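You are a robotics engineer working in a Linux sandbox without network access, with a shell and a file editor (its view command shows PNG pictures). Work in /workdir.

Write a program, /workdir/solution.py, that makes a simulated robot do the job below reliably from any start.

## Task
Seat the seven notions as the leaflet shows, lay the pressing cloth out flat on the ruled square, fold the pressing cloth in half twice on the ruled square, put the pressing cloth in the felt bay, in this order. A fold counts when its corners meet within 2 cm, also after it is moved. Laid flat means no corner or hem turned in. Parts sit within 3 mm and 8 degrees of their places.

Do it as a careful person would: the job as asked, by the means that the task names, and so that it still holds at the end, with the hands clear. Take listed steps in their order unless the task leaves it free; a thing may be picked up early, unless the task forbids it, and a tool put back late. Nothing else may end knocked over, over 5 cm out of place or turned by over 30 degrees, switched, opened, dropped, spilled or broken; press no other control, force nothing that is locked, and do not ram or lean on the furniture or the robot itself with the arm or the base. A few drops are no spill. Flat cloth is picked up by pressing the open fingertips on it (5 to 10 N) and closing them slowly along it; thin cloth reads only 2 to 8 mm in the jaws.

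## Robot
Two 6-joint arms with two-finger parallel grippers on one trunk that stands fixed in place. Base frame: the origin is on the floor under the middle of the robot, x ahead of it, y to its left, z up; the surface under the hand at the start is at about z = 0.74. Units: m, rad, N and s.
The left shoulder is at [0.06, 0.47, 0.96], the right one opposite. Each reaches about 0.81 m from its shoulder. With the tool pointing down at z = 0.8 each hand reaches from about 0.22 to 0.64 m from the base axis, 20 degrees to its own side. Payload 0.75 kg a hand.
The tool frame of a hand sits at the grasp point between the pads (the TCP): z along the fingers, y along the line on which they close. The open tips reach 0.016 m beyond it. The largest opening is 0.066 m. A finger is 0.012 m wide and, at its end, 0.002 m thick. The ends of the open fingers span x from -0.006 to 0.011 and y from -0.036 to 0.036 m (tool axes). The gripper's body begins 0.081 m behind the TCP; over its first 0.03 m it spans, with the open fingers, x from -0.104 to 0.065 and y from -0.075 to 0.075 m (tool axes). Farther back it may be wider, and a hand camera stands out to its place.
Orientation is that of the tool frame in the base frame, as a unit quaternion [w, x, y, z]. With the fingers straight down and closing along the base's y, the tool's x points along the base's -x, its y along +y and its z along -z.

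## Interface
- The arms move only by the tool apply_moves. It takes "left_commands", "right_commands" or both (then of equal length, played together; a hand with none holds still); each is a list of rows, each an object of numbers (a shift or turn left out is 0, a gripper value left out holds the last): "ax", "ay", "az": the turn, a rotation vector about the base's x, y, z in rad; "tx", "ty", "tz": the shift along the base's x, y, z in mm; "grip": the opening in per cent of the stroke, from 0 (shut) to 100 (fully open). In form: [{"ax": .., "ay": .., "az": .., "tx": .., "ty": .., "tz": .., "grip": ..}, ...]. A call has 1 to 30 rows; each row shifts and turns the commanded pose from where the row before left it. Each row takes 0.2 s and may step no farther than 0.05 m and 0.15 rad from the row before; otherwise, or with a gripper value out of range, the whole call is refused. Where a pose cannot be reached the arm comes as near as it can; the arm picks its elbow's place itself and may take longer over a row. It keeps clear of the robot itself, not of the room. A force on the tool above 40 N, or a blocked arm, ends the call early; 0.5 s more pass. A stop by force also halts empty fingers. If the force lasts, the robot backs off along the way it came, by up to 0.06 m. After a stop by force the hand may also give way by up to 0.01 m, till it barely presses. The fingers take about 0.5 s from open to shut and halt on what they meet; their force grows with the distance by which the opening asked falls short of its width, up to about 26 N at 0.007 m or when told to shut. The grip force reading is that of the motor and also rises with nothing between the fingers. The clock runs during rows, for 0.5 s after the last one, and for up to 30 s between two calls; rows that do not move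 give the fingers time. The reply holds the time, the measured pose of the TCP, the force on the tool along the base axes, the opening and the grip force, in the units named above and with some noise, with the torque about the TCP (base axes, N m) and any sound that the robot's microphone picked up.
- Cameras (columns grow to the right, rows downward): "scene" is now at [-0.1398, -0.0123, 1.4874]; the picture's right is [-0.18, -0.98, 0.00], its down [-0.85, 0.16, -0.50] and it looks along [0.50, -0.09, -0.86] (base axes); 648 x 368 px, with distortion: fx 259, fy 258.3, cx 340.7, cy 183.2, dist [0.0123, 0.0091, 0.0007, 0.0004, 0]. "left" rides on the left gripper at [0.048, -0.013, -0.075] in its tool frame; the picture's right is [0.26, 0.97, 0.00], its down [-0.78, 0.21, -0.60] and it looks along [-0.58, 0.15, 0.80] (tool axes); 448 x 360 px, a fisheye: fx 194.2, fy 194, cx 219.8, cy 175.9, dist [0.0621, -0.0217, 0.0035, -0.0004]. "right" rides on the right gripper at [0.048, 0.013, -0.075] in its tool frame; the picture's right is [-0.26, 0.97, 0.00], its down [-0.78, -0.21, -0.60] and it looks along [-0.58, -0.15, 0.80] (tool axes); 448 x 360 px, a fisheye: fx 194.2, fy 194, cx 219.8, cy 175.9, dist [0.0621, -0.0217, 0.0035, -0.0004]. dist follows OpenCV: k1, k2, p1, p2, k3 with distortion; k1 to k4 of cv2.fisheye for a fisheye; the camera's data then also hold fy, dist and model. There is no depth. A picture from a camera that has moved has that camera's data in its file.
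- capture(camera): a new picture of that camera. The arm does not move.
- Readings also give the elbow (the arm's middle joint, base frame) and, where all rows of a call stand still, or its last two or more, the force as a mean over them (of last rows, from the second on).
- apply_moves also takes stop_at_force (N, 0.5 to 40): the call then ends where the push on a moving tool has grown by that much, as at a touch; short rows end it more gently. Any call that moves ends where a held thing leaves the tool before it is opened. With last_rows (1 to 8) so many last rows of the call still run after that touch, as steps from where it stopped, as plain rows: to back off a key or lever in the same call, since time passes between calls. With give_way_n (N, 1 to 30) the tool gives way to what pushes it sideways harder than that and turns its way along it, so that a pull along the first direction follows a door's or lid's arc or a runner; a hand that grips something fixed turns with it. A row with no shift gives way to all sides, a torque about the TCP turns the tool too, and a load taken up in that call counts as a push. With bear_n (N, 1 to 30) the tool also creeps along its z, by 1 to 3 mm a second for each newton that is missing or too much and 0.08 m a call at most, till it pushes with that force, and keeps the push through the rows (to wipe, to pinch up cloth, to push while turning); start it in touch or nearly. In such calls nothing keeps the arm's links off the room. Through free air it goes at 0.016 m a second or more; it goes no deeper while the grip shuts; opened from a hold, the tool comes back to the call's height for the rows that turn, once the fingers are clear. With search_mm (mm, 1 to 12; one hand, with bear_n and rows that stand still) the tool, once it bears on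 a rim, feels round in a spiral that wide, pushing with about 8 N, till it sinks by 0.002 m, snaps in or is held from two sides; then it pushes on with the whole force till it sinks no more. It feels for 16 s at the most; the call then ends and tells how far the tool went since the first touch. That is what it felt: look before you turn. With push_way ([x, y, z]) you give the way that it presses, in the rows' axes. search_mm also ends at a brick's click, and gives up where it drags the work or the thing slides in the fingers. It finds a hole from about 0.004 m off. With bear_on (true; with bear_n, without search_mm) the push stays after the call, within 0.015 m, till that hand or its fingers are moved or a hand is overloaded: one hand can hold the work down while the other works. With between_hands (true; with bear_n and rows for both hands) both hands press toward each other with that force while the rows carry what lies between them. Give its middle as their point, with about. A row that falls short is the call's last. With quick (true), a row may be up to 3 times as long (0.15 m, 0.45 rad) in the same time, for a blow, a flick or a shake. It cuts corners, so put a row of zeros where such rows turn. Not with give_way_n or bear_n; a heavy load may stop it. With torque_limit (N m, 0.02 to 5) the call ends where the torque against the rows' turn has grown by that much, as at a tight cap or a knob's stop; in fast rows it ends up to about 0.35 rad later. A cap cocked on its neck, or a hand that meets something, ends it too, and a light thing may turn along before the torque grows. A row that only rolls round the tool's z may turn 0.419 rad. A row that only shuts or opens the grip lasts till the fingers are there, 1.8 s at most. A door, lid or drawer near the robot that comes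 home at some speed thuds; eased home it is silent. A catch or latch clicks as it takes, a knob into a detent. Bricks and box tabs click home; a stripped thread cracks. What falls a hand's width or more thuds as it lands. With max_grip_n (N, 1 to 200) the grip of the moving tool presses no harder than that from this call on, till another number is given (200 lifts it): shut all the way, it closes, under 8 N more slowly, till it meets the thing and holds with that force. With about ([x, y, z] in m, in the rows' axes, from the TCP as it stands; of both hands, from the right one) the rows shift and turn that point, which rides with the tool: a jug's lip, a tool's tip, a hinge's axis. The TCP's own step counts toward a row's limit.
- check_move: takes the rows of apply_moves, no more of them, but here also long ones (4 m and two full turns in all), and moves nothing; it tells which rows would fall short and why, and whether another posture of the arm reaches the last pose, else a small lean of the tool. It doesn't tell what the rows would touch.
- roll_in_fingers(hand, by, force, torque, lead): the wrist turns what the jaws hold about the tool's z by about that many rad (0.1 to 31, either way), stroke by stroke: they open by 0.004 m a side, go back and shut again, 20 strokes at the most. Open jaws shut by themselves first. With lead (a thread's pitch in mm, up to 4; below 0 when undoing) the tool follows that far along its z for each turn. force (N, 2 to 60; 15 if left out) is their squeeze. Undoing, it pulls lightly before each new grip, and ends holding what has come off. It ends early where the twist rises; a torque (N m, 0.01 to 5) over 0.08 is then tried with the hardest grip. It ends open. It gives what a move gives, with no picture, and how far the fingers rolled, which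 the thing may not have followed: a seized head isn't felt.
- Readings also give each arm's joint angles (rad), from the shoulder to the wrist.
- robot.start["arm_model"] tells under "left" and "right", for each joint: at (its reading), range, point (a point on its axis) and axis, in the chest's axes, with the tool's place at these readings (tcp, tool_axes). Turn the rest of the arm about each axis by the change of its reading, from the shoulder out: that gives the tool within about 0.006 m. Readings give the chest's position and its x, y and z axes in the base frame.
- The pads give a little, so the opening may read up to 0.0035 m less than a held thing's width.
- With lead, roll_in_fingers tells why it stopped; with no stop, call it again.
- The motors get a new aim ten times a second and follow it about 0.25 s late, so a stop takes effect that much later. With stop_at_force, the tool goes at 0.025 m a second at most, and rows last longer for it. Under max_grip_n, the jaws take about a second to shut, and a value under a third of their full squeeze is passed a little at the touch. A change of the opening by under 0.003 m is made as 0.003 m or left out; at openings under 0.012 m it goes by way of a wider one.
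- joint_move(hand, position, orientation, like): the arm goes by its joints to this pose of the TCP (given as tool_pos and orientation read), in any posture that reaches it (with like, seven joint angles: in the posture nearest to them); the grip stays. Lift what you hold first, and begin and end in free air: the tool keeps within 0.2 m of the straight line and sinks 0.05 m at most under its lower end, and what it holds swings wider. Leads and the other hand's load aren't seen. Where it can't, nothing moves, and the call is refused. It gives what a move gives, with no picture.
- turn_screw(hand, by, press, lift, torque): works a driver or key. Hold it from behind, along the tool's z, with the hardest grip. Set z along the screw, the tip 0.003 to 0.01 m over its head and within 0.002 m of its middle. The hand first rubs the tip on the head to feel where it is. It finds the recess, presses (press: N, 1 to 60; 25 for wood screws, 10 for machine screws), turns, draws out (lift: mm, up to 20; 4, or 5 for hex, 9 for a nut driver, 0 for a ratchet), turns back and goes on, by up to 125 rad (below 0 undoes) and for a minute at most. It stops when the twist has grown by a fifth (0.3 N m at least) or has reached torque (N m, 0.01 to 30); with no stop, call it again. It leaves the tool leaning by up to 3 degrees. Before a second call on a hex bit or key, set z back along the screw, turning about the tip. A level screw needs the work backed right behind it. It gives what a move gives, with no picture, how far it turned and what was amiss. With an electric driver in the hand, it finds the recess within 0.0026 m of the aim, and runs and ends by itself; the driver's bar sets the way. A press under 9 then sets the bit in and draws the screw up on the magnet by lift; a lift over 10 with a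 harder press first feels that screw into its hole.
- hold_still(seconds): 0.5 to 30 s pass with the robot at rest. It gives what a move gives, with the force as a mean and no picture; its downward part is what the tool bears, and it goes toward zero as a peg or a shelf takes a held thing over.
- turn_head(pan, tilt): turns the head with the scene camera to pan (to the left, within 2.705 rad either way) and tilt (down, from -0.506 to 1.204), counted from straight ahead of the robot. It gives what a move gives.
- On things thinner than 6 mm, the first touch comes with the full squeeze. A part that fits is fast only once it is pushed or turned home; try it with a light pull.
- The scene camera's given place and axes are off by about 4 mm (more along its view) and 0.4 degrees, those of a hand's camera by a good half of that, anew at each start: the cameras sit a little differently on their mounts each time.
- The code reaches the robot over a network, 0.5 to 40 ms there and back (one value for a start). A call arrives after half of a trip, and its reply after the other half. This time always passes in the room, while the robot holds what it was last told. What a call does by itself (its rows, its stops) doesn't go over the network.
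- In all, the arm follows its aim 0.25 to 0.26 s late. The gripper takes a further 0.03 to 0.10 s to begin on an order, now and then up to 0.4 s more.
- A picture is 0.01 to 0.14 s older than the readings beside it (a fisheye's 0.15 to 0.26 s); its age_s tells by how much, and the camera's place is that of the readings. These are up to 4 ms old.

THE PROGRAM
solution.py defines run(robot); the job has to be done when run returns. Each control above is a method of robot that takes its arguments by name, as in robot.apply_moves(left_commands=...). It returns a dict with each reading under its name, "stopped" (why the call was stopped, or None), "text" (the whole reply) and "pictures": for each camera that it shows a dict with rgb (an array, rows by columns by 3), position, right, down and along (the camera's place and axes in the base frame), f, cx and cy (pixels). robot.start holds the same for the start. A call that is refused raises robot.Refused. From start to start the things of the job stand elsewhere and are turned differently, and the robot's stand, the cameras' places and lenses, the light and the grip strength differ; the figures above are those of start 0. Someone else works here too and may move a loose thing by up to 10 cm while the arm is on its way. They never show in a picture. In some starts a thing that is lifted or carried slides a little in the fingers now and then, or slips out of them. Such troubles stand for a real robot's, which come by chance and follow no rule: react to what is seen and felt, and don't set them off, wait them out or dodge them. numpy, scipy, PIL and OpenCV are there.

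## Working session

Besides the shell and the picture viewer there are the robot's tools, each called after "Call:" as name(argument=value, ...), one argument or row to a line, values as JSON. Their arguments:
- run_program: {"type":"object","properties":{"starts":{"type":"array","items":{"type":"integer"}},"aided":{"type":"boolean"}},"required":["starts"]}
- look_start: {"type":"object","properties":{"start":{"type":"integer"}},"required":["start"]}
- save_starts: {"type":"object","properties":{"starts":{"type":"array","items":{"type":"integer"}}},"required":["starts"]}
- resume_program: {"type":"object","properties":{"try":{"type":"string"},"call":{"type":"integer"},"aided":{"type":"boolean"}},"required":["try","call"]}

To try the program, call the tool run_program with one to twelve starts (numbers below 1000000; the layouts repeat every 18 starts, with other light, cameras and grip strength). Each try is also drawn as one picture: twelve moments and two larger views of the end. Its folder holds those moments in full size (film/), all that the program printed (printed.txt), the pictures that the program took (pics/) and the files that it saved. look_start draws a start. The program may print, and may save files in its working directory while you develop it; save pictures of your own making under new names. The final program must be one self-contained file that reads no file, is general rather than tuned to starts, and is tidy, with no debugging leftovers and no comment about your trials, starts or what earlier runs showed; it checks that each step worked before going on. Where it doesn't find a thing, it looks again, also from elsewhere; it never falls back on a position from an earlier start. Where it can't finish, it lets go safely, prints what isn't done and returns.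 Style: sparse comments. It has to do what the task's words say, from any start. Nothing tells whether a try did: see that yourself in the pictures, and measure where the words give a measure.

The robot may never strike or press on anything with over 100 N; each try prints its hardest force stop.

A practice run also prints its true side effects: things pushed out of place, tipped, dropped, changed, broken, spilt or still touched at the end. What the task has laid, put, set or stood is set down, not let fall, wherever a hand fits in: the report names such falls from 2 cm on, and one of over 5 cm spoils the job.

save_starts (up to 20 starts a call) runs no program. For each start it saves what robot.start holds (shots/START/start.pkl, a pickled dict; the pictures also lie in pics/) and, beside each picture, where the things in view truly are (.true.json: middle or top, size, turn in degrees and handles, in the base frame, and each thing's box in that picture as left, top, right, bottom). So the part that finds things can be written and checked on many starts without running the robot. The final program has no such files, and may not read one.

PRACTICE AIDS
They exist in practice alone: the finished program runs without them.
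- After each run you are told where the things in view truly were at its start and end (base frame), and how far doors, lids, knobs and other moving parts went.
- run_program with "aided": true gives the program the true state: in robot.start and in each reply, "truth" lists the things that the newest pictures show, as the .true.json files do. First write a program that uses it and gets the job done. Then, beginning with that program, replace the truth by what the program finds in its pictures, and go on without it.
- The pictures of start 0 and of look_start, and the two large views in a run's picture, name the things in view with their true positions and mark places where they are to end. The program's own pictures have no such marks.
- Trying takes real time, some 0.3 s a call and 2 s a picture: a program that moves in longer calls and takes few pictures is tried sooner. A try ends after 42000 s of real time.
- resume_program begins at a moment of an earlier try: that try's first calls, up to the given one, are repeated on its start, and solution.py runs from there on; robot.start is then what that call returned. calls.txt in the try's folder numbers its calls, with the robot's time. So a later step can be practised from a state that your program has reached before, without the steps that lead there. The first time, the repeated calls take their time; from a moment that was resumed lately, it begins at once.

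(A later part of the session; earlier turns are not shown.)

```bash
cd /workdir; cat src/d_cloth_sight.py; cat e70.py; cat p.sh
```

```text
CLOTH = 0.3
CHECK = CLOTH / 8
BAND = 0.0165
UNMATCHED = 1.1


def tints(rgb):
    """How green and how blue each pixel is, whatever its brightness."""
    r, g, b = np.moveaxis(rgb, -1, 0)
    level = (r + g + b) / 3 + 10
    return (g - (r + b) / 2) / level, (b - r) / level


def soft_step(x, width):
    return 0.5 + 0.5 * np.tanh(x / width)


def stripes(u, width):
    """1 on the gingham's blue bands; u runs from a hem that begins with a white one."""
    return soft_step(BAND / 2 - np.abs(wrap(u + BAND / 2, CHECK)), width)


def gingham(u, v, blue, width):
    a, b = (stripes(z - BAND * k, width) for z, k in zip((u, v), blue))
    return a * b + 0.2 * (a + b)


def find_checks(view, mat):
    """Where the cloth's blue checks lie, on the ruled square or off it."""
    plan = Plan(mat.p[0] + np.array([-0.25, 0.3]), mat.p[1] + np.array([-0.56, 0.7]), 0.003, TABLE + 0.008)
    rgb = plan.draw(view, blur(view.rgb, 0.6))
    blue, level = tints(rgb)[1].astype(np.float32), rgb.mean(-1)
    blue = np.where(level > 0.4 * np.median(level), np.maximum(blue, 0), 0).astype(np.float32)
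    checks = (cv2.morphologyEx(blue, cv2.MORPH_TOPHAT, disc(6)) > 0.17) & (blue > 0.22)
    checks &= cv2.dilate(level, disc(5)) > 1.1 * np.median(level)
    count, parts = cv2.connectedComponents(cv2.dilate(checks.astype(np.uint8), disc(6)))
    spots = cv2.connectedComponents(checks.astype(np.uint8))[1]
    votes = [0] + [len(np.unique(spots[checks & (parts == i)])) for i in range(1, count)]
    return plan.points[checks & (parts == np.argmax(votes))] if max(votes) >= 6 else None


def pink_tray_edge(view, mat):
    """How far left of the middle of the ruled square the notions tray begins."""
    plan = Plan(mat.p[0] + np.array([-0.17, 0.02]), mat.p[1] + np.array([0.12, 0.27]), 0.002, TABLE + 0.01)
    green, blue = tints(plan.draw(view, blur(view.rgb, 0.8)))
    pink = cv2.morphologyEx((green / 2 + 0.75 * blue < -0.06).astype(np.uint8), cv2.MORPH_OPEN, disc(4)) > 0
    return min(mat.local(plan.points[pink])[:, 1], default=0.27) - 0.003


class Corner:
    """Where two hems meet; blue tells for each whether it begins with a blue band."""

    def __init__(self, p, hems, blue=(0, 0), misfit=0.0):
        self.p, self.hems, self.blue, self.misfit = p, hems, blue, misfit
        self.inward = unit(unit(hems).sum(0))
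        self.tip, self.missing = p, 0.0

    @property
    def short(self):
        return (self.tip - self.p) @ self.inward

    @property
    def folds_diagonally(self):
        return sum(self.blue) != 1

    def next_to(self, other):
        return max(self.misfit, other.misfit) < UNMATCHED and (sum(self.blue) + sum(other.blue)) % 2 == 1


class ClothMap:
    """The cloth on a green mat of this size, seen from above; free is the span of y that the trays leave uncovered."""

    def __init__(self, view, mat, cell=0.0015, height=0.001, free=(-1, 1), size=MAT):
        self.view, self.mat = view, mat
        self.plan = plan = Plan(mat.p[0] + np.array([-0.24, 0.24]), mat.p[1] + np.array([-0.25, 0.25]), cell, TABLE + height)
        rgb = plan.draw(view, blur(view.rgb, 0.5))
        green, blue = tints(rgb)
        level = rgb.mean(-1)
        local = mat.local(plan.points)
        self.on_mat = (np.abs(local[..., :2]) < size / 2 - 0.003).all(-1) & (free[0] < local[..., 1]) & (local[..., 1] < free[1])
        bare = self.on_mat & (green > 0.11) & (level > 50)
        bright, tint = (np.median(level[bare]), np.median(green[bare])) if bare.sum() > 100 else (150, 0.16)
        self.dazzled = bright > 205
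        self.seen = cv2.erode((level > np.where(blue > 0.35, 0.22, 0.42) * bright).astype(np.uint8), disc(2)) > 0
        unruled = cv2.morphologyEx(np.where(self.seen, green, 0).astype(np.float32), cv2.MORPH_CLOSE, disc(2))
        self.cover = np.clip((0.75 - unruled / tint) / 0.55, 0, 1)
        self.blue = np.clip(blue * self.cover, -0.1, 1).astype(np.float32)
        checks = (self.blue > 0.25) & self.seen & (self.cover > 0.5)
        beyond = cv2.dilate(checks.astype(np.uint8), disc(int(0.02 / cell))) > 0
        mask = np.where(self.on_mat, self.cover > 0.5, beyond) & self.seen
        count, parts = cv2.connectedComponents(cv2.morphologyEx(mask.astype(np.uint8), cv2.MORPH_OPEN, disc(2)))
        votes = np.bincount(parts[checks & self.on_mat], minlength=count) * (np.arange(count) > 0)
        self.mask = ndimage.binary_fill_holes((votes > 0.15 * votes.max())[parts])
        self.area = self.mask.sum() * cell ** 2
        self.layers = np.dstack([self.cover, self.blue, self.seen, self.seen & self.on_mat]).astype(np.float32)
        rim = self.mask & ~ndimage.binary_erosion(self.mask)
        self.rim = plan.points[rim & ndimage.binary_erosion(self.seen & self.on_mat, iterations=2)]
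        self.enclosed = len(self.rim) / max(rim.sum(), 1)

    def sheet(self):
        """The four corners of spread or folded cloth: near left, near right, far right, far left."""
        if self.area < 0.012:
            return None
        box = cv2.boxPoints(cv2.minAreaRect((1e3 * self.plan.points[self.mask][:, :2]).astype(np.float32))) / 1e3
        box = np.c_[box, np.full(4, self.plan.z)]
        box = box[np.argsort([(bearing(self.mat.R.T @ (p - box.mean(0))) - np.pi / 2) % (2 * np.pi) for p in box])]
        guesses = [Corner(p, unit([box[(i + 1) % 4] - p, box[i - 1] - p]), misfit=np.inf) for i, p in enumerate(box)]
        return [self.square_corner(guess) or self.measured(guess) or guess for guess in guesses]

    def dent(self, corners):
        """How far the outline strays inside the straight sides between these corners."""
        sides = np.float32([1e3 * corner.p[:2] for corner in corners])
        return max(cv2.pointPolygonTest(sides, tuple(1e3 * p[:2]), True) for p in self.rim) / 1e3

    def square_corner(self, guess, start=0.035):
        """Where the hems near a guessed corner would meet, and the tip that the cloth has there."""
        p, hems = guess.p, unit(guess.hems)
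        for band in (0.04, 0.02, 0.012):
            along = np.linalg.solve(hems[:, :2].T, (self.rim - p)[:, :2].T)
            lines = []
            for u, v in (along, along[::-1]):
                near = (u > start) & (u < start + 0.08) & (np.abs(v) < band) & (v < u - 0.01)
                if near.sum() < 8 or np.ptp(u[near]) < 0.02:
                    return None
                slope = np.cov(u[near], v[near])[0, 1] / (np.var(u[near]) + 0.007 ** 2)
                lines.append((slope, v[near].mean() - slope * u[near].mean()))
            (a, b), (c, d) = lines
            p = p + np.linalg.solve([[1, -c], [-a, 1]], [d, b]) @ hems
            hems = unit(np.array([[1, a], [c, 1]]) @ hems)
        return self.measured(Corner(p, hems)) if hems[0] @ hems[1] > -0.37 else None

    def measured(self, corner):
        """The corner with the outline's outermost point near it and the area that the cloth leaves bare there."""
        near = self.rim[length(self.rim - corner.p) < 0.07]
        if len(near) < 6:
            return None
        depth = near @ corner.inward
        u, v = np.linalg.solve(corner.hems[:, :2].T, (self.plan.points[self.seen & ~self.mask] - corner.p)[:, :2].T)
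        corner.tip = near[depth < depth.min() + 0.002].mean(0)
        corner.missing = ((u > 0) & (v > 0) & (u + v < 0.09)).sum() * self.plan.cell ** 2
        return corner

    def outermost(self, p, inward, within):
        near = self.plan.points[self.mask & self.on_mat & (length(self.plan.points - p) < within)]
        return near[near @ inward < (near @ inward).min() + 0.0015].mean(0) if len(near) > 50 else None

    def hem_near(self, p, inward, within=0.02):
        """The point of the outline that lies inward or outward of p."""
        u, v = ((self.rim - p) @ np.c_[np.cross(UP, inward), inward]).T
        near = (np.abs(u) < within) & (np.abs(v) < 0.03)
        return at_height(p + inward * np.median(v[near]), TABLE) if near.sum() > 10 else None

    def shift_since(self, earlier, p):
        """How far the cloth that lay round p on the earlier map has moved."""
        centre = self.plan.index(p)
        patch, field = (np.dstack([cv2.getRectSubPix(np.float32(layer * cloth.mask), (size, size), tuple(map(float, centre)))
                                   for layer in (cloth.cover, cloth.blue)]) for cloth, size in ((earlier, 55), (self, 99)))
        best = cv2.minMaxLoc(cv2.matchTemplate(field, patch, cv2.TM_SQDIFF))[2]
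        return self.plan.point(centre + best - 22) - self.plan.point(centre)

    def blue_side(self, way):
        """This direction or its opposite, whichever leads to the hem that begins with a blue band."""
        border = self.mask & ~ndimage.binary_erosion(self.mask, disc(int(0.012 / self.plan.cell)))
        u = (self.plan.points[border] - self.plan.points[self.mask].mean(0)) @ way
        return way * np.sign(self.blue[border][u > 0.11].mean() - self.blue[border][u < -0.11].mean())

    def band_edge(self, p, inward, blue_side):
        """The nearest point along the hem at which a blue band ends toward the blue side, as one does in its middle."""
        along = np.cross(UP, inward) * np.sign(np.cross(UP, inward) @ blue_side)
        u, v = lattice(np.arange(-CHECK, CHECK, 0.001), np.arange(0.002, 0.002 + CHECK, 0.002)).T
        _, blue, seen, _ = sample(self.layers, self.plan.index(p + np.outer(u, along) + np.outer(v, inward))).T
        waves = np.array([np.ones_like(u)] + [f(2 * np.pi * t / CHECK) for t in (u, v) for f in (np.cos, np.sin)])
        _, a, b, _, _ = np.linalg.lstsq((waves * seen).T, blue * seen, rcond=None)[0]
        return p + along * wrap(np.arctan2(b, a) * CHECK / (2 * np.pi) + BAND / 2, CHECK) * (np.hypot(a, b) > 0.04)

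    def corners(self, near=None, within=np.inf):
        """The outline's points, those first that look most like the cloth's own corners."""
        found = []
        reach = int(0.02 / self.plan.cell)
        for outline in cv2.findContours(self.mask.astype(np.uint8), cv2.RETR_EXTERNAL, cv2.CHAIN_APPROX_NONE)[0]:
            points = self.plan.point(outline[:, 0])
            a, b = (unit(unit(np.roll(points, k, 0) - points) + unit(np.roll(points, 2 * k, 0) - points)) for k in (reach, -reach))
            sharp = ndimage.gaussian_filter1d((a * b).sum(1), 2, mode="wrap")
            inside = sample(self.mask.astype(np.float32), self.plan.index(points + 0.008 * unit(a + b))) > 0.5
            for i in np.flatnonzero((sharp == ndimage.maximum_filter1d(sharp, reach, mode="wrap")) & (sharp > -0.75) & inside):
                if near is None or length(points[i] - near) < within:
                    found.append(self.match(points[i], unit(a[i] + b[i])))
                    found[-1].misfit += max(0.0, -0.3 - sharp[i])
        return sorted(found, key=lambda c: c.misfit + (0 if near is None else length(c.p - near)))

    def match(self, p, inward):
        """Fits the gingham's corner patterns to the outline's point p and keeps the best."""
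        u, v = np.meshgrid(*[np.arange(-0.009, 0.056, 0.003)] * 2)
        weight = np.exp(-(np.maximum(u, 0) ** 2 + np.maximum(v, 0) ** 2) / (2 * 0.035 ** 2))
        soft = np.clip(1.0 * length(p - self.view.pose.p) / self.view.focal[0], 0.002, 0.004)
        wedge = soft_step(u, soft) * soft_step(v, soft)
        inner = weight * soft_step(u - 0.002, 0.001) * soft_step(v - 0.002, 0.001)
        angles = bearing(inward) + np.array([np.pi / 4, -np.pi / 4])

        def frame(x):
            return p - 0.002 * inward + np.r_[x[:2] * 0.005, 0], heading(angles + 0.15 * x[2:4]) * (1 + 0.07 * x[4:, None])

        def misses(x, pattern):
            origin, hems = frame(x)
            cover, blue, seen, known = np.moveaxis(sample(self.layers, self.plan.index(
                origin + u[..., None] * hems[0] + v[..., None] * hems[1])), -1, 0)
            w = inner * seen + 1e-6
            blue, pattern = (z - np.average(z, weights=w) for z in (blue, pattern))
            blue, pattern = (z / np.sqrt((w * z * z).sum() + 1e-4) for z in (blue, pattern))
            outline = np.where(known > 0.5, cover - wedge, 0.25) * np.sqrt(weight / weight.sum()) * 5
            return np.r_[outline.ravel(), (1.3 * np.sqrt(w) * (blue - pattern)).ravel(), 0.1 * x]

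        best = Corner(*frame(np.zeros(6)), misfit=UNMATCHED)
        for blue in itertools.product((0, 1), repeat=2):
            pattern = gingham(u, v, blue, soft)
            x, cost = descend(lambda x: misses(x, pattern), np.zeros(6))
            if cost < best.misfit:
                best = Corner(*frame(x), blue, cost)
        return best

    def top_corner(self, guess):
        """The corner of the top layer, found by its checks, with the outer corner of all layers as its tip."""
        tip = self.outermost(guess.p, guess.inward, 0.06)
        if tip is None:
            return None
        near = self.plan.points[self.mask & self.on_mat & (length(self.plan.points - tip) < 0.033)] - tip
        outer = tip + np.percentile(near @ guess.hems.T, 0.5, axis=0) @ guess.hems
        patch, insets = lattice(*[np.arange(0, 0.045, 0.003)] * 2), lattice(*[np.arange(-0.0045, 0.028, 0.0015)] * 2) @ guess.hems
        pattern, best = gingham(*(patch + 0.0015).T, guess.blue, 0.002), None
        for angle in np.linspace(-0.28, 0.28, 9):
            blue = sample(self.blue, self.plan.index(outer + insets[:, None] + patch @ guess.hems @ turn(UP * angle)))
            misfits = 1 - unit(blue - blue.mean(1, keepdims=True) + 1e-6) @ unit(pattern - pattern.mean())
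            if best is None or misfits.min() < best.misfit:
                best = Corner(outer + insets[misfits.argmin()], guess.hems, guess.blue, misfits.min())
        best.tip = outer
        return best
def corners_mm():
    return (1e3*(np.array(SPY.truth['pressing cloth']['own_corners'])-SPY.truth['ruled square']['top'])).round().astype(int)
def note(tag,ok=True):
    mark(RIG,tag)
    if 'pressing cloth' not in SPY.truth: BRIEF2.append(f"{SPY.n} {tag}{'' if ok else ' NO'}"); return
    T=corners_mm(); g=sorted(int(length(a-b)) for a,b in itertools.combinations(T,2) if length(a-b)<100); g=g[-1:] if len(g)>2 else g
    print('   ',T.tolist(),'top',round(1e3*(SPY.truth['pressing cloth']['top_z']-TABLE)),g)
    BRIEF2.append(f"{SPY.n} {tag}{'' if ok else ' NO'} {g or SPY.truth['pressing cloth']['lies_open']}")
def wrap_fn(name,f,cls=None):
    o=getattr(cls,name) if cls else globals()[name]
    def g(*a,**k):
        r=o(*a,**k); f(r,*a); return r
    setattr(cls,name,g) if cls else globals().__setitem__(name,g)
LAST={}
def say(name,f=lambda r:r,cls=None): wrap_fn(name,lambda r,*a:print(SPY.n,name,None if r is None else f(r),[round(1e3*x.width,1) for x in RIG.arms]),cls)
def shape():
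    c=LAST['cloth']; C=c.sheet(); [d for d in LOG if not d['fisheye']][-1]['tag']='state'; print('    area',round(c.area/0.09,3),round(c.enclosed,2),C and round(1e3*c.dent(C)),C and [(mm(k.p)[:2],round(1e3*k.short)) for k in C])
wrap_fn('survey',lambda r,*a:LAST.update(cloth=r))
def diags(r,rig,c,*a):
    C=c.sheet(); T=corners_mm() if 'pressing cloth' in SPY.truth else np.zeros((4,3)); print('   diags seen',[round(1e3*length(C[a].p-C[b].p)) for a,b in((3,1),(0,2))],'true',length((T[:2]-T[2:])[:,:2]).round(),length((T-np.roll(T,-1,0))[:,:2]).round())
wrap_fn('square_up',diags)
def told(r,c,sh,lee=1):
    if LAST.get('told') is not c and sh!=WHOLE: LAST['told']=c; note({STRIP:'f1',TURNED_STRIP:'turn',QUARTER:'f2' if lee==1 else 'q'}[sh],r); shape()
    elif not r: print('   not',sh)
wrap_fn('lies_as',told)
wrap_fn('smooth',lambda r,*a:(note('flat',r is not None),shape()))
wrap_fn('hang_and_lay',lambda r,*a:r or note('hang',False))
wrap_fn('stow',lambda r,*a:(note('stowed',r),LOG[-1].update(tag='state laid')))
wrap_fn('make_room',lambda r,*a:'STATE' in globals() or note('seated'))
for n in 'sweep_out pinch_edge lay_out release_cloth shift_corner shift_cloth take_two_corners first_fold second_fold take_by_fold square_up shake_out put_down'.split(): say(n)
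say('loose_corner',lambda p:mm(p)[:2]); say('close_look',lambda c:(mm(c.p)[:2],round(1e3*c.short),round(1e6*c.missing)))
wrap_fn('choose_pair',lambda *a:LOG[-1].update(tag='state pair'))
say('choose_pair',lambda r:([(mm(c.p)[:2],c.blue,float(round(c.misfit,2))) for c in r[:2]],r[2]))
say('landing',lambda e:([mm(tip_of(x)) for x in RIG.arms],[mm(p)[:2] for p in e.values()],'pressing cloth' in SPY.truth and corners_mm().tolist()),Page)
say('take',cls=Page); say('take',cls=Crease)
wrap_fn('landing',lambda *a:keep('held page',RIG.look(RIG.right),spot=tip_of(RIG.right)),Page)
def body(robot):
    try: chain(robot)
    finally:
        if Q.get('brief'): BRIEF.append(' | '.join(BRIEF2))
ROUNDS=[0]
def limited(name):
    o=globals()[name]
    def g(*a):
        ROUNDS[0]+=1
        if ROUNDS[0]>Q.get('rounds',3): raise Failed('dev limit')
        return o(*a)
    globals()[name]=g
limited('hang_and_lay'); limited('open_out')
say('open_out'); say('take_corner'); say('draw_from_bay')
def chain(robot):
    exec(Q.get('do',''),globals())
    if 'STATE' not in globals() and not Q.get('cloth'): return real_run(robot)
    global NOTIONS
    if Q.get('cloth'):
        rig,L,R=begin(robot); NOTIONS=the_notions(); find_tray(rig,NOTIONS); make_room(rig,NOTIONS)
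    else: rig,L,R=resume(robot)
    exec(Q.get('go','fold_and_stow(rig,NOTIONS)'),globals(),locals())
#!/bin/bash
# p.sh eN.py RUN 'params'
cd /workdir; (echo "$3"; cat $1) > ep.py; ./x.sh ep.py $2
```

```bash
cd /workdir; cat src/h_fold.py
```

```text
TWO_LAYERS = 0.0005


class Crease:
    """Pinches up both ends of the middle line, lets the halves hang together and lays them down trailing."""

    WIDTH = 0.035
    DROP = 0.138

    def __init__(self, rig, left, right):
        self.rig = rig
        self.along = unit(at_height(right - left, 0))
        self.ahead = np.cross(UP, self.along)
        self.ends = {rig.left: at_height(left, TABLE), rig.right: at_height(right, TABLE)}
        self.finish = (rig.mat([max(0.285 - rig.mat.p[0], -0.125), 0, 0]) - (left + right) / 2) @ self.ahead
        self.start = (rig.mat([0.155, 0, 0]) - (left + right) / 2) @ self.ahead
        for least in np.arange(0.1, 0.7, 0.03):
            self.poses = {arm: self.astride(arm, least) for arm in rig.arms}
            if apart(*self.poses.values(), OPENING) > 0.02:
                break

    def astride(self, arm, least):
        inward = arm.side * self.along
        poses = [touching(self.ends[arm] + 0.016 * inward, bearing(inward), lean) for lean in np.arange(least, 0.72, 0.03)]
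        return next((pose for pose in poses if arm.reaches(pose, REACH)), poses[-1])

    def at(self, x, z, back=0.0):
        poses = {}
        for arm, pose in self.poses.items():
            tip = pose([0, 0, TIP]) + self.ahead * x + UP * z - arm.side * self.along * 0.002
            yaw, lean = yaw_and_lean(pose.R)
            for more in np.arange(0, 0.5, 0.02):
                R = tool_axes(yaw, lean + (more * heading(arm.outward(tip)) + back * self.ahead)[:2])
                poses[arm] = Pose(tip - R @ [0, 0, TIP], R)
                if arm.reaches(poses[arm]):
                    break
        return poses

    def carry(self, *stations):
        poses = [self.at(*station) for station in stations]
        return self.rig.move({arm: [station[arm] for station in poses] for arm in self.poses}, 0.012)

    def take(self):
        gather(self.rig, self.poses, self.WIDTH, 6.0)
        return self.carry((0, 0.03)) and all(map(holds_cloth, self.poses))

    def lay(self):
        rig, drop = self.rig, self.DROP
        if not self.carry((0, drop + 0.02), (self.start, drop + 0.025, 0.38)):
            return False
        rig.pause(1.0)
        path = [(0.0, drop + 0.007), (0.4, drop - 0.011), (0.55, drop - 0.027), (0.71, 0.6 * drop), (0.86, 0.33 * drop),
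                (0.96, 0.018), (1.0, 0.012)]
        done = self.carry(*[(self.start + (self.finish - self.start) * t, z, np.interp(t, [0.5, 1], [0.38, 0.2])) for t, z in path])
        rig.let_go(rig.arms, 0.03, 5)
        rig.move({arm: [arm.pose.shifted(UP * z - self.ahead * 0.012) for z in (0.04, 0.1)] for arm in rig.arms}, 0.015)
        return done


def first_fold(rig, whole):
    corners = whole.sheet()
    crease = Crease(rig, (corners[0].p + corners[3].p) / 2, (corners[1].p + corners[2].p) / 2)
    hover(rig, crease.poses)
    ends = []
    for arm, guess in crease.ends.items():
        close, inward = close_map(rig, arm), arm.side * crease.along
        cloth = close if close.view.sure and close.hem_near(guess, inward) is not None else whole
        hem = cloth.hem_near(guess, inward)
        if hem is None:
            return False
        ends.append(cloth.band_edge(hem, inward, whole.blue_side(crease.ahead)))
    crease = Crease(rig, *ends)
    rig.folded_side = -crease.ahead
    rig.top_checks = [whole.blue_side(way) @ way > 0 for way in (crease.along, -crease.ahead)]
    return crease.take() and crease.lay()


def strip_place(rig):
    return rig.mat * flat_pose(max(0.412 - rig.mat.p[0], -0.015), 0.04 + rig.cloth_y, 0, 0)


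def turn_strip(rig, cloth):
    """Turns the once folded cloth a quarter turn under two fingertips, so that its fold lies on the left."""
    def moved(spot, t):
        goal = strip_place(rig)([0, min(0.6 * give, 0.025), 0])
        return centre + (goal - centre) * min(1, 1.6 * t) + turn(UP * angle * t) @ (spot - centre) * (1 + 0.02 * min(1, 4 * t))

    corners = cloth.sheet()
    centre = middle_of(corners)
    angle = wrap(bearing(rig.mat.R[:, 0]) - bearing(corners[0].p + corners[3].p - corners[1].p - corners[2].p))
    for give in np.arange(0, 0.07, 0.005):
        spots = [at_height(corner.p + inset @ corner.hems, TABLE) for corner, inset in zip(corners, ([0.035 + give, 0.04], [0.04, 0.035]))]
        if length(rig.left.lean_to_reach(moved(spots[0], 1) + UP * TIP)) < 0.75:
            break
    rig.folded_side = rig.mat.R[:, 1]
    return draw_along(rig, {arm: [fingertip(arm, moved(spot, t), arm.outward(spot) + angle * (t - middle)) for t in np.linspace(0, 1, 28)]
                            for arm, spot, middle in zip(rig.arms, spots, (0.6, 0.2))})


def pinch_edge(rig, spots, bite, shut, lean, load, thickness):
    """Closes on hems from outside while the finger on the cloth stays put, which keeps the layers together.

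    spots gives each hand its point on the hem, the direction into the cloth and its yaw. The hand tilts by the
    thickness of the layers, so that the outer finger skims the mat, and less if that finger sticks.
    """
    def at(arm, width):
        p, inward, yaw = spots[arm]
        p = at_height(p, TABLE + thickness / 2) + inward * (bite + 0.004 * (1 - width / OPENING) - width / 2)
        tilt = turn(np.cross(inward, UP) * thickness / max(width, 0.02))
        return Pose(p - tilt @ p, tilt) * touching(p, yaw, lean)

    poses = {arm: at(arm, OPENING) for arm in spots}
    hover(rig, poses)
    for arm in spots:
        look_on_mat(rig, arm)
    if not press(rig, poses, dict.fromkeys(spots, OPENING), load):
        return False
    for _ in range(4):
        width = max(arm.width for arm in spots)
        widths = np.linspace(width, shut, int(abs(width - shut) / 0.004) + 2)[1:]
        if rig.play({arm: [at(arm, width) for width in widths] for arm in spots}, dict.fromkeys(spots, widths), load, stop_at_force=20):
            return True
        thickness -= 0.001
    return False


def look_down(rig, p, ahead, height=0.001):
    """The cloth round p as the right camera shows it from above."""
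    rig.make_way(rig.right)
    spot = at_height(p, TABLE + 0.06) - ahead * np.clip(p[0] - 0.46, 0, 0.06)
    hover(rig, {rig.right: fingertip(rig.right, spot, bearing(ahead))})
    return close_map(rig, rig.right, height)


def loose_corner(rig, p, inward, height=0.001):
    """Where the corners on the strip's right side lie, seen from close by; inward runs along the strip."""
    ahead = inward * np.sign(inward @ rig.mat.R[:, 0])
    cloth, left = look_down(rig, p, ahead, height), np.cross(UP, ahead)
    for way, along in ((left, 0.025 * inward), (inward, 0.016 * left)):
        hem = cloth.hem_near(p + along, way, 0.011)
        p = p if hem is None else hem - along
    return at_height(p, TABLE)


class SideGrip:
    """Hands that point in from their own sides and take cloth by its faces, with one finger under it."""

    LEANS = {"left": 1.0, "right": 1.08}
    SHUT_LEAN = 0.82

    def __init__(self, rig, arms, ahead):
        self.rig, self.ahead = rig, ahead
        self.inward = {arm: arm.side * np.cross(ahead, UP) for arm in arms}

    def leaning(self, arm, tip, lean, width=0.0, page=0.0, swing=0.0):
        """The pose with the lower fingertip at tip, rolled over by the angle page and swung ahead."""
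        R = turn(UP * arm.side * swing) @ tool_axes(bearing(self.ahead) + arm.side * page, lean * self.inward[arm][:2])
        return Pose(tip + R[:, 1] * np.sign(R[2, 1]) * width / 2 - R @ [0, 0, TIP], R)

    def under(self, edges, depth, z):
        return {arm: self.leaning(arm, edges[arm] + depth * way + UP * z, self.LEANS[arm.name], OPENING)
                for arm, way in self.inward.items()}

    def scoop(self, edges, entry):
        """The hands stand still as they shut, so that the lower finger lifts the layers and the upper one drags none."""
        rig = self.rig
        rig.move(self.under(edges, -0.016, 0.009), 0.02)
        rig.settle(self.under(edges, -0.01, entry[0][1] + 0.0005), 0.001)
        for depth, z in entry:
            rig.move(self.under(edges, depth, z), 0.003)
        rig.grip(dict.fromkeys(edges, 0.0), 14)
        rig.grip(dict.fromkeys(edges, 0.0))

    def give_up(self):
        self.rig.move({arm: self.leaning(arm, at_height(tip_of(arm), TABLE + 0.009), self.SHUT_LEAN) for arm in self.inward}, 0.008)
        self.rig.let_go(self.inward, 0.016, 2)
        self.rig.move({arm: [arm.pose.shifted(UP * z - way * out) for out, z in ((0.035, 0.004), (0.04, 0.07))]
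                       for arm, way in self.inward.items()}, 0.008)


class Page(SideGrip):
    """Takes the near end of the strip from both sides and turns it onto the far end."""

    FROM_END = 0.021
    ENTRY = [(0.003, 0.002), (0.016, 0.002)]
    BITE = 0.057
    ARCH = 0.024
    HELD = 0.029

    def raise_end(self, near):
        """Arches the end, which then stays clear of the mat."""
        rig = self.rig
        spots = {arm: (near[arm] + 0.014 * way, self.ahead, bearing(way)) for arm, way in self.inward.items()}
        pinch_edge(rig, spots, self.BITE, self.ARCH, 0.55, 4.0, TWO_LAYERS)
        rig.move({arm: arm.pose.shifted(UP * 0.004) for arm in rig.arms}, 0.004)
        rig.let_go(rig.arms, self.ARCH + 0.02, 2)
        lift(rig, *rig.arms)

    def take(self, near):
        edges = {arm: p + (0.014 + self.FROM_END) * self.ahead for arm, p in near.items()}
        hover(self.rig, self.under(edges, -0.02, 0))
        for arm, way in self.inward.items():
            tip = close_map(self.rig, arm).outermost(edges[arm] - self.FROM_END * self.ahead, unit(2 * self.ahead + way), 0.04)
            if tip is None:
                return False
            edges[arm] = at_height(tip - 0.003 * way, TABLE) + self.FROM_END * self.ahead
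        self.scoop(edges, self.ENTRY)
        return True

    def is_held(self):
        """Whether the left hand has the fold and the right one two flat layers, neither fewer nor a bunch."""
        rig = self.rig
        leeway = 0.00016 + 0.00005 * min(rig.spoilt_grips, 4)
        return 0.0016 < rig.left.width < 0.012 and abs(rig.gauge(rig.right) - 0.00199) < leeway

    def landing(self, before, near, far):
        """Draws the strip taut and gives the points at which the fingertips must land."""
        rig, ahead = self.rig, self.ahead
        pulled = {}
        for arm, way in self.inward.items():
            tip = at_height(tip_of(arm), TABLE + self.HELD) - 0.011 * way
            pulled[arm] = self.leaning(arm, tip - 0.7 * ahead * min((tip - near[arm]) @ ahead - 0.008, tip[0] - 0.27), self.SHUT_LEAN)
        rig.move(pulled, 0.004)
        rig.pause()
        after = ClothMap(rig.scene(), rig.mat, free=rig.free)
        far = {arm: far[arm] + after.shift_since(before, far[arm] + 0.03 * (way - ahead)) for arm, way in self.inward.items()}
        rig.bottom_corner = far[rig.right]
        return {arm: far[arm] + depth * self.inward[arm] - flap * ahead
                for arm, depth, flap in zip(rig.arms, (0.016, 0.02), (self.FROM_END - 0.002, self.flap(after.view)))}

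    def flap(self, view):
        """How far the end of the strip stands out from the right hand's fingers."""
        rig, tip = self.rig, tip_of(self.rig.right)
        cloth = ClothMap(view, rig.mat, 0.001, tip[2] - TABLE)
        x, y = ((cloth.plan.points[cloth.mask] - tip) @ np.c_[self.ahead, self.inward[rig.right]]).T
        in_sight = ((x < 0.004) & (np.abs(y + 0.01) < 0.01)).sum() * cloth.plan.cell ** 2 / 0.02
        return 0.0075 + 0.62 * min(in_sight, 0.04)

    def arc(self, arm, end, swing, roll):
        start, pages = at_height(tip_of(arm), TABLE) + 0.002 * self.inward[arm], np.linspace(0, np.pi, 50)[1:]
        return [self.leaning(arm, start + (end - start) * t + UP * (self.HELD * (1 - t) + 0.085 * np.sin(page)),
                             self.SHUT_LEAN + 0.13 * t + 0.3 * np.sin(page), 0, roll * page / np.pi, swing * t ** 2)
                for page, t in zip(pages, (1 - np.cos(pages)) / 2)]

    def turn_onto(self, ends):
        rig, paths, releases = self.rig, {}, {}
        widths = np.linspace(0, 0.016, 4)[1:]
        excess = length(ends[rig.left] - ends[rig.right]) - length(tip_of(rig.left) - tip_of(rig.right)) + 0.004
        for arm, share, height in zip(rig.arms, (0.85, 0.15), (0.018, 0.013)):
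            end = ends[arm] + share * max(excess, 0) * self.inward[arm] + UP * height
            swing = next((swing for swing in np.arange(0, 0.8, 0.05)
                          if arm.reaches(self.leaning(arm, end, 0.95, 0, np.pi, swing), REACH)), 0.8)
            q = arm.q
            for pose in self.arc(arm, end, swing, np.pi)[::4]:
                q = arm.solve(pose, q)
            roll = np.pi - max(0, abs(q[-1]) + 0.12 - arm.limits[-1, 1])
            paths[arm] = self.arc(arm, end, swing, roll)
            releases[arm] = [self.leaning(arm, end, 0.95, width, roll, swing) for width in widths]
        done = rig.play(paths) and all(map(holds_cloth, rig.arms))
        rig.settle({arm: path[-1] for arm, path in paths.items()}, 0.002, 2)
        rig.play(releases, dict.fromkeys(rig.arms, widths))
        rig.let_go(rig.arms, widths[-1], 1)
        rig.move({arm: [path[-1].shifted(shift) for shift in (0.04 * back + UP * 0.004, 0.05 * back + UP * 0.08)]
                  for arm, path in releases.items() for back in [-unit(at_height(arm.pose.R[:, 2], 0))]}, 0.008)
        rig.play({arm: [arm.true(arm.q * [1, 1, 1, 1, 1, 1 - t]) for t in np.linspace(0, 0.8, 18)] for arm in rig.arms})
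        return done


def second_fold(rig, cloth):
    for _ in range(2):
        if square_up(rig, cloth, strip_place(rig), [(-0.105, 0.04), (0.105, -0.02)], 0.02, 0.06):
            cloth = survey(rig)
            if not lies_as(cloth, TURNED_STRIP):
                return False
    corners = cloth.sheet()
    ahead = lengthwise(corners)
    page = Page(rig, rig.arms, ahead)
    far = {rig.left: at_height(corners[3].p, TABLE), rig.right: loose_corner(rig, corners[2].p, -ahead)}
    near = {rig.left: at_height(corners[0].p, TABLE), rig.right: loose_corner(rig, corners[1].p, ahead)}
    page.raise_end(near)
    if not page.take(near):
        return False
    ends = page.landing(cloth, near, far)
    if page.is_held():
        rig.folded_side, rig.spoilt_grips = -ahead, 0
        return page.turn_onto(ends)
    rig.spoilt_grips += 1
    page.give_up()
    return False


def slide_folded(rig, start, end, angle=0.0):
    """Slides folded cloth under the right hand's open fingers and then turns it."""
    def at(p, yaw):
        poses = [touching(at_height(p, TABLE + 0.002), yaw, lean) for lean in np.arange(0, 0.75, 0.01)]
        return next((pose for pose in poses if arm.reaches(pose, REACH - 0.008)), poses[-1])

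    arm = rig.right
    yaw, end = arm.outward(start), at_height(end, TABLE + 0.002)
    path = [at(p, yaw) for p in np.linspace(start, end, int(length(end - start) / 0.007) + 2)]
    path += [touching(end, yaw + angle * t, 0) for t in np.linspace(0, 1, int(abs(angle) / 0.08) + 1)[1:]]
    hover(rig, {arm: path[0]})
    done = press(rig, {arm: path[0]}, {arm: OPENING}) and rig.play({arm: path}, loads=6.0)
    lift(rig, arm)
    return done
```

```bash
cd /workdir; cat > ed5.py <<'EOF'
from sub import sub
sub('A','''        self.rgb = (np.asarray(picture["rgb"])[..., :3] * gains).astype(np.float32)
''','''        self.raw = np.asarray(picture["rgb"])[..., :3]
        self.balance(gains)
''')
sub('A','''    def placed(self, pose):
''','''    def balance(self, gains):
        """Takes out a colour cast; channels that are burnt out stay the brightest."""
        rgb = self.raw * gains
        burnt = np.clip((self.raw - 245.0) / 8, 0, 1)
        self.rgb = (rgb + burnt * (rgb.max(-1, keepdims=True) - rgb)).astype(np.float32)

    def placed(self, pose):
''')
sub('C','''def white_balance(view, mat):
    cells = (np.array(list(itertools.product(range(-4, 4), repeat=2))) + 0.5) / 8
    uv = view.project(mat(np.c_[cells * MAT, np.zeros(len(cells))]))
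    colour = np.median(sample(view.rgb, uv)[sample(view.green, uv) > 0.9], 0)
    return MAT_COLOUR * colour[1] / colour
''','''def white_balance(view, mat):
    """Gives the mat its known colour in this view and returns the gains for that."""
    cells = mat(lattice(*np.outer(MAT, np.arange(-3.5, 4) / 8), [0]))
    colours = sample(blur(np.float32(view.raw), 1.0), view.project(cells)) + 1
    colour = np.median(colours[colours[:, 1] > 0.45 * colours[:, 1].max()], 0)
    gains = MAT_COLOUR * colour[1] / colour
    view.balance(gains)
    return gains
''')
sub('C','''        rig.mat = find_mat(view)
        if rig.mat is not None:
            fit = fit_on_mat(view, rig.mat, view.pose.p, [0.005, 0.005, 0.008] + [0.007] * 3, [3, 2, 2])
            rig.scene_fix = fit.view.pose * view.pose.inverse()
            rig.gains["scene"] = white_balance(fit.view, rig.mat)
            return fit.view
''','''        for red, blue in itertools.product((1, 0.85, 1.18), repeat=2):
            view.balance(np.array([red, 1, blue]))
            rough = find_mat(view)
            if rough is not None:
                rig.gains["scene"] = white_balance(view, rough)
                rig.mat = find_mat(view)
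            if rig.mat is not None:
                fit = fit_on_mat(view, rig.mat, view.pose.p, [0.005, 0.005, 0.008] + [0.007] * 3, [3, 2, 2])
                rig.scene_fix = fit.view.pose * view.pose.inverse()
                return
''')
sub('C','''            fit = first_fit_on_mat(view.placed(arm.pose * view.mount), rig.mat, arm.pose.p)
''','''            white_balance(view, rig.mat)
            fit = first_fit_on_mat(view.placed(arm.pose * view.mount), rig.mat, arm.pose.p)
''')
EOF
python3 ed5.py; grep -n "calibrate_scene\|\.green\b\|\.ridges" src/*.py devhook.py; cat devhook.py; grep -n "def sample" -A8 src/a_geometry.py; grep -n "def blur" -A4 src/a_geometry.py
```

```text
src/c_mat.py:59:        view.green, view.ridges = ruled_lines(view.rgb, 7 if view.fisheye else 5)
src/c_mat.py:60:    fit = Fit(curves, along_ridges(view.ridges), spread, spans, start, least=0.03 if view.fisheye else 0.015)
src/c_mat.py:67:    view.green, view.ridges = ruled_lines(view.rgb)
src/c_mat.py:68:    near = blur(np.clip(view.ridges / 0.1, 0, 1), 3)
src/c_mat.py:75:        return sample(view.green, moved.project(centres)) @ np.where(inside, 1, -1)
src/c_mat.py:111:def calibrate_scene(rig):
src/i_job.py:150:        calibrate_scene(rig)
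import pickle, traceback, time
np.set_printoptions(precision=4,suppress=True,linewidth=170)
LOG=[]; RIG=None
_init=Rig.__init__
def _spy_init(s,r):
    global RIG
    _init(s,r); RIG=s
Rig.__init__=_spy_init
class Spy:
    def __init__(s,r): s.r=r; s.start=r.start; s.Refused=r.Refused; s.n=0; s.truth={}; s.note(r.start); s.clock=0
    def note(s,rep):
        for t in rep.get('truth',None) or []: s.truth[t['name']]=t
    def __getattr__(s,k):
        f=getattr(s.r,k)
        def g(**kw):
            rep=f(**kw); s.n+=1; s.note(rep); s.clock=rep.get('clock',s.clock)
            if k!='check_move' and (rep['stopped'] or 'out of reach' in rep['text']):
                print('   [call',s.n,'stop]',rep['stopped'],[l[:150] for l in rep['text'].split('\n') if 'out of reach' in l])
            if 'sound' in rep['text'] or 'heard' in rep['text']: print('   [call',s.n,']',[l[:150] for l in rep['text'].split('\n') if 'sound' in l or 'heard' in l])
            return rep
        return g
def keep(tag,view,**extra):
    v=copy.copy(view); d=dict(tag=tag,scale=0.85,mat=None if RIG is None or RIG.mat is None else (RIG.mat.p,RIG.mat.R),call=SPY.n,jpg=cv2.imencode('.png',np.clip(v.rgb*0.85,0,255).round().astype(np.uint8))[1].tobytes(),p=v.pose.p,R=v.pose.R,focal=v.focal,centre=v.centre,dist=v.dist,fisheye=v.fisheye,truth=copy.deepcopy(SPY.truth),**extra)
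    if hasattr(v,'mount'): d['mount']=(v.mount.p,v.mount.R); d['opening']=v.opening
    LOG.append(d)
def state(rig):
    return dict(more={k:np.array(getattr(rig,k),float).tolist() for k in ('folded_side','top_checks','bottom_corner') if getattr(rig,k) is not None},clock=SPY.clock,room=(float(rig.cloth_y),tuple(map(float,rig.free))),tray=rig.tray and (rig.tray.p.tolist(),rig.tray.R.tolist()),mat=(rig.mat.p.tolist(),rig.mat.R.tolist()),fix=(rig.scene_fix.p.tolist(),rig.scene_fix.R.tolist()),gains={k:v.tolist() for k,v in rig.gains.items()},arms=[(a.errors.tolist(),a.doubt.tolist(),a.mount_error.tolist()) for a in rig.arms])
def restore(rig,s):
    rig.mat=Pose(*s['mat']); rig.scene_fix=Pose(*s['fix']); rig.gains.update({k:np.array(v) for k,v in s.get('gains',{}).items()})
    for a,(e,d,m) in zip(rig.arms,s['arms']): a.errors=np.array(e); a.doubt=np.array(d); a.mount_error=np.array(m); a.pose=a.true(a.q)
    global NOTIONS
    NOTIONS=[]
    if s.get('tray'):
        rig.tray=Pose(*s['tray']); NOTIONS=the_notions()
        for n in NOTIONS: n.seated=True; n.pose=rig.tray*Pose(n.seat,np.eye(3))
        for k,x in s.get('more',{}).items(): setattr(rig,k,np.array(x))
        if 'room' in s: rig.cloth_y,rig.free=s['room']; rig.fixtures=tray_solids(rig.tray,NOTIONS)+[Solid(rig.mat,[-0.22,rig.free[1]+0.008,0],[0.05,0.5,0.013])]
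        else: make_room(rig,NOTIONS)
STATES={}
def mark(rig,tag):
    STATES[SPY.n]=state(rig); print('== call',SPY.n,'t',SPY.clock,tag)
BRIEF=[]
def devrun(robot,body):
    global SPY
    import io, contextlib
    SPY=Spy(robot); out=io.StringIO()
    with contextlib.redirect_stdout(out):
        try: body(SPY)
        except Failed as e: print(traceback.format_exc()[-1500:]); BRIEF.append('FAILED '+str(e))
        except Exception: print(traceback.format_exc()[-2500:]); BRIEF.append(traceback.format_exc()[-700:])
    pickle.dump((LOG,STATES),open('log.pkl','wb')); open('log.txt','w').write(out.getvalue())
    print('\n'.join(BRIEF) if BRIEF else out.getvalue())
172:def sample(image, uv):
173-    flat = np.asarray(uv, np.float32).reshape(-1, 2)
174-    width = 1024
175-    padded = np.zeros((-(-len(flat) // width) * width, 2), np.float32)
176-    padded[:len(flat)] = flat
177-    values = cv2.remap(image, padded.reshape(-1, width, 2), None, cv2.INTER_LINEAR)
178-    return values.reshape((-1,) + image.shape[2:])[:len(flat)].reshape(np.shape(uv)[:-1] + image.shape[2:])
179-
180-
181:def blur(image, sigma):
182-    return cv2.GaussianBlur(np.asarray(image, np.float32), (0, 0), sigma)
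183-
184-
185-def disc(radius):
```

Call:
save_starts(
  starts=[182,200,201,202,203,204,205,206,207,208,209,210,211,212,213,214,215,216,217,218],
)

```text
shots/182: start.pkl, pics/000_scene.true.json, pics/000_right.true.json, pics/000_left.true.json
shots/200: start.pkl, pics/000_scene.true.json, pics/000_right.true.json, pics/000_left.true.json
shots/201: start.pkl, pics/000_scene.true.json, pics/000_right.true.json, pics/000_left.true.json
shots/202: start.pkl, pics/000_scene.true.json, pics/000_right.true.json, pics/000_left.true.json
shots/203: start.pkl, pics/000_scene.true.json, pics/000_right.true.json, pics/000_left.true.json
shots/204: start.pkl, pics/000_scene.true.json, pics/000_right.true.json, pics/000_left.true.json
shots/205: start.pkl, pics/000_scene.true.json, pics/000_right.true.json, pics/000_left.true.json
shots/206: start.pkl, pics/000_scene.true.json, pics/000_right.true.json, pics/000_left.true.json
shots/207: start.pkl, pics/000_scene.true.json, pics/000_right.true.json, pics/000_left.true.json
shots/208: start.pkl, pics/000_scene.true.json, pics/000_right.true.json, pics/000_left.true.json
shots/209: start.pkl, pics/000_scene.true.json, pics/000_right.true.json, pics/000_left.true.json
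shots/210: start.pkl, pics/000_scene.true.json, pics/000_right.true.json, pics/000_left.true.json
shots/211: start.pkl, pics/000_scene.true.json, pics/000_right.true.json, pics/000_left.true.json
shots/212: start.pkl, pics/000_scene.true.json, pics/000_right.true.json, pics/000_left.true.json
shots/213: start.pkl, pics/000_scene.true.json, pics/000_right.true.json, pics/000_left.true.json
shots/214: start.pkl, pics/000_scene.true.json, pics/000_right.true.json, pics/000_left.true.json
shots/215: start.pkl, pics/000_scene.true.json, pics/000_right.true.json, pics/000_left.true.json
shots/216: start.pkl, pics/000_scene.true.json, pics/000_right.true.json, pics/000_left.true.json
shots/217: start.pkl, pics/000_scene.true.json, pics/000_right.true.json, pics/000_left.true.json
shots/218: start.pkl, pics/000_scene.true.json, pics/000_right.true.json, pics/000_left.true.json
```

```bash
cd /workdir; cat > t_mat2.py <<'EOF'
from dev import *
import os
class FR:
    def __init__(s,st): s.start=st; s.pic=st['pictures']['scene']; s.rep=dict(st,stopped=None,text='')
    def turn_head(s,**k): return s.rep
    def hold_still(s,**k): return s.rep
    def capture(s,**k): return dict(pictures=dict(scene=s.pic))
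rows=[]
rng=np.random.default_rng(int(sys.argv[2]) if len(sys.argv)>2 else 0)
for s in sorted(map(int,os.listdir('shots'))):
    st=shot(s); T=truth(s); M=np.array(T['ruled square']['top']); fr=FR(st)
    k=np.exp(rng.uniform(-1,1,3)*float(sys.argv[1])*np.array([1,0.3,1])); fr.pic=dict(fr.pic,rgb=np.clip(fr.pic['rgb']*k,0,255).astype(np.uint8))
    rig=Rig(fr)
    try: calibrate_scene(rig)
    except Failed: print(s,'FAILED',k); continue
    w=rig.scene(); m=rig.mat; e=round(1e3*length(m.p-M))
    ch=find_checks(w,m); ok=None if ch is None or 'pressing cloth' not in T else round(1e3*length((ch.mean(0)-T['pressing cloth']['centre'])[:2]))
    cm=ClothMap(w,m); rows.append(np.r_[rig.gains['scene'],(cm.cover[cm.on_mat&cm.seen]>0.5).mean(),e,pink_tray_edge(w,m)])
    if e>15 or ok is None or ok>50 or s==182: print(s,e,ok,k.round(2),rig.gains['scene'].round(2))
print(np.percentile(rows,[0,5,50,95,100],0).round(2))
EOF
python3 t_mat2.py 0 & python3 t_mat2.py 0.17 > view/o.txt; wait; cat view/o.txt
```

```text
14 4 54 [1. 1. 1.] [0.99 1.   0.96]
101 4 64 [1. 1. 1.] [0.99 1.   1.03]
110 9 70 [1. 1. 1.] [1.01 1.   1.04]
119 10 65 [1. 1. 1.] [1.02 1.   0.99]
121 19 26 [1. 1. 1.] [1.03 1.   0.98]
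123 10 56 [1. 1. 1.] [1.03 1.   0.96]
128 17 34 [1. 1. 1.] [1.03 1.   0.95]
182 9 16 [1. 1. 1.] [0.98 1.   0.84]
201 7 68 [1. 1. 1.] [0.99 1.   1.03]
[[ 0.91  1.    0.84  0.    0.    0.17]
 [ 0.94  1.    0.95  0.    2.    0.18]
 [ 1.    1.    1.01  0.    6.    0.2 ]
 [ 1.08  1.    1.06  0.02 10.    0.23]
 [ 1.11  1.    1.1   0.12 19.    0.23]]
14 4 55 [1.03 0.98 0.96] [0.94 1.   0.98]
101 4 64 [0.97 0.97 0.87] [0.99 1.   1.15]
119 10 64 [1.09 1.   1.16] [0.94 1.   0.86]
121 19 26 [0.95 0.99 1.17] [1.07 1.   0.83]
123 10 56 [1.14 0.97 0.88] [0.88 1.   1.06]
128 17 33 [1.03 1.04 0.89] [1.04 1.   1.11]
182 9 16 [1.14 1.03 1.06] [0.89 1.   0.81]
201 7 69 [1.13 0.97 0.89] [0.86 1.   1.13]
[[ 0.77  1.    0.81  0.    0.    0.17]
 [ 0.84  1.    0.84  0.    2.    0.18]
 [ 0.97  1.    1.01  0.    6.    0.2 ]
 [ 1.21  1.    1.22  0.02 10.    0.23]
 [ 1.32  1.    1.24  0.12 19.    0.24]]
```

```bash
cd /workdir; cat > t_wb.py <<'EOF'
from dev import *
from multiprocessing import Pool
def one(s):
    V=views(f'224_start{s}'); out=[]; seen=set()
    for v in V:
        if v.fisheye and v.mat is not None:
            side=np.sign(v.mount.p[1])
            if side in seen: continue
            seen.add(side); piv=(v.pose*v.mount.inverse()).p
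            a=first_fit_on_mat(copy.copy(v),v.mat,piv)
            k=np.array([[1.1,1,0.85],[0.9,1,1.2]][s%2]); v.raw=np.clip(v.rgb*k,0,255).astype(np.uint8); g=white_balance(v,v.mat)
            b=first_fit_on_mat(copy.copy(v),v.mat,piv); g2=white_balance(b.view,v.mat)
            out.append(f"{s} {a.good.sum()} {b.good.sum()} {1e3*length(a.x-b.x):.1f} {(g*k).round(3)} {(g2*k).round(3)}")
    return '\n'.join(out)
with Pool(6) as p: print('\n'.join(p.map(one,[180,181,183,184,185,187])))
EOF
time python3 t_wb.py; nproc; ./lg.sh 224 186 . 80 | cut -c1-170
```

```text
180 345 343 0.1 [1.018 1.    1.015] [1.018 1.    1.015]
180 315 308 0.1 [1.    1.    1.014] [1.    1.    1.014]
181 345 342 0.2 [1.034 1.    1.016] [1.034 1.    1.016]
181 315 321 0.2 [0.999 1.    0.996] [0.999 1.    0.996]
183 348 345 0.1 [1.044 1.    1.023] [1.044 1.    1.024]
183 324 321 0.1 [0.997 1.    1.013] [0.997 1.    1.013]
184 339 337 0.1 [1.032 1.    1.013] [1.032 1.    1.013]
184 329 323 0.1 [1.003 1.    1.002] [1.003 1.    1.002]
185 348 347 0.1 [0.999 1.    1.   ] [0.999 1.    1.   ]
185 337 330 0.1 [1.006 1.    1.022] [1.006 1.    1.022]
187 335 333 0.3 [1.024 1.    1.015] [1.024 1.    1.015]
187 334 320 0.2 [1.012 1.    1.012] [1.012 1.    1.012]
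2
 28 t 40.4 calibrated
 35 t 51.9 seated
 [[73,526,1],[60,380,0],[177,367,1],[189,516,1]] top 49 []
44 shift_cloth None [0.0,66.1]
54 shift_cloth None [0.0,0.0]
57 choose_pair ([([-22,188],(0,0),1.2),([108,-94],(0,0),1.42)],([0.,0.,0.])) [0.0,0.0]
69 pinch right [ 92. -82. 0.] yaw -46 lean 0 drift [ 0. 1. 21.] w 0.0021 True
69 take_corner True [0.0,2.1]
79 pinch left [ -6. 179. 0.] yaw -101 lean 0 drift [-4. -1. 16.] w 0.0028 True
79 take_corner True [2.8,2.1]
79 take_two_corners True [2.8,2.1]
84 lay_out True [2.4,2.1]
 99 t 182.8 flat
 [[160,170,7],[-10,1,20],[157,-166,1],[178,-13,1]] top 29 []
 area 0.425 0.97 80 [([1,183],0),([-33,-157],0),([160,-172],1),([172,191],27)]
106 shift_cloth None [0.0,0.0]
109 choose_pair ([([-63,83],(0,0),1.54),([157,-9],(0,1),1.05)],([0.,0.,0.])) [0.0,0.0]
121 pinch right [130. 6. 1.] yaw 37 lean 11 drift [-1. -1. 17.] w 0.0018 True
121 take_corner True [0.0,1.8]
134 take_corner False [66.1,1.8]
134 take_two_corners False [66.1,1.8]
 138 t 255.9 hang
 [[197,69,13],[-64,58,20],[59,-164,1],[69,-156,9]] top 42 [15]
149 shift_cloth None [0.0,0.0]
152 choose_pair ([([-51,148],(0,0),1.38),([20,-129],(0,0),1.1)],([0.,0.,0.])) [0.0,0.0]
164 pinch right [ 29. -110. 0.] yaw 70 lean 0 drift [ 1. -2. 21.] w 0.0021 True
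164 take_corner True [0.0,2.1]
180 pinch left [-38. 126. 0.] yaw -67 lean 0 drift [ 2. 1. 17.] w 0.0018 True
180 take_corner True [1.8,2.1]
180 take_two_corners True [1.8,2.1]
185 lay_out True [1.8,2.1]
 198 t 391.5 flat
 [[82,181,16],[-164,130,20],[-147,-131,2],[100,-105,12]] top 23 []
 area 0.795 0.99 17 [([-156,155],6),([-161,-123],3),([99,-108],-1),([88,181],-4)]
Traceback (most recent call last):
 File "solution.py",line 2656,in devrun
 try: body(SPY)
 ~~~~^^^^^
 File "solution.py",line 2868,in body
 try: chain(robot)
 ~~~~~^^^^^^^
 File "solution.py",line 2845,in chain
 exec(Q.get('go','fold_and_stow(rig,NOTIONS)'),globals(),locals())
 ~~~~^^^^^^^^^^^^^^^^^^^^^^^^^^^^^^^^^^^^^^^^^^^^^^^^^^^^^^^^^^^^^
 File "<string>",line 1,in <module>
 File "solution.py",line 2580,in fold_and_stow
 spread = hang_and_lay(rig) if top is None else open_out(rig,top)
 ~~~~~~~~~~~~^^^^^
 File "solution.py",line 2833,in g
 if ROUNDS[0]>Q.get('rounds',3): raise Failed('dev limit')
 ^^^^^^^^^^^^^^^^^^^^^^^^^
<run_path>.Failed: dev limit

real	0m4.986s
user	0m8.498s
sys	0m0.868s
```

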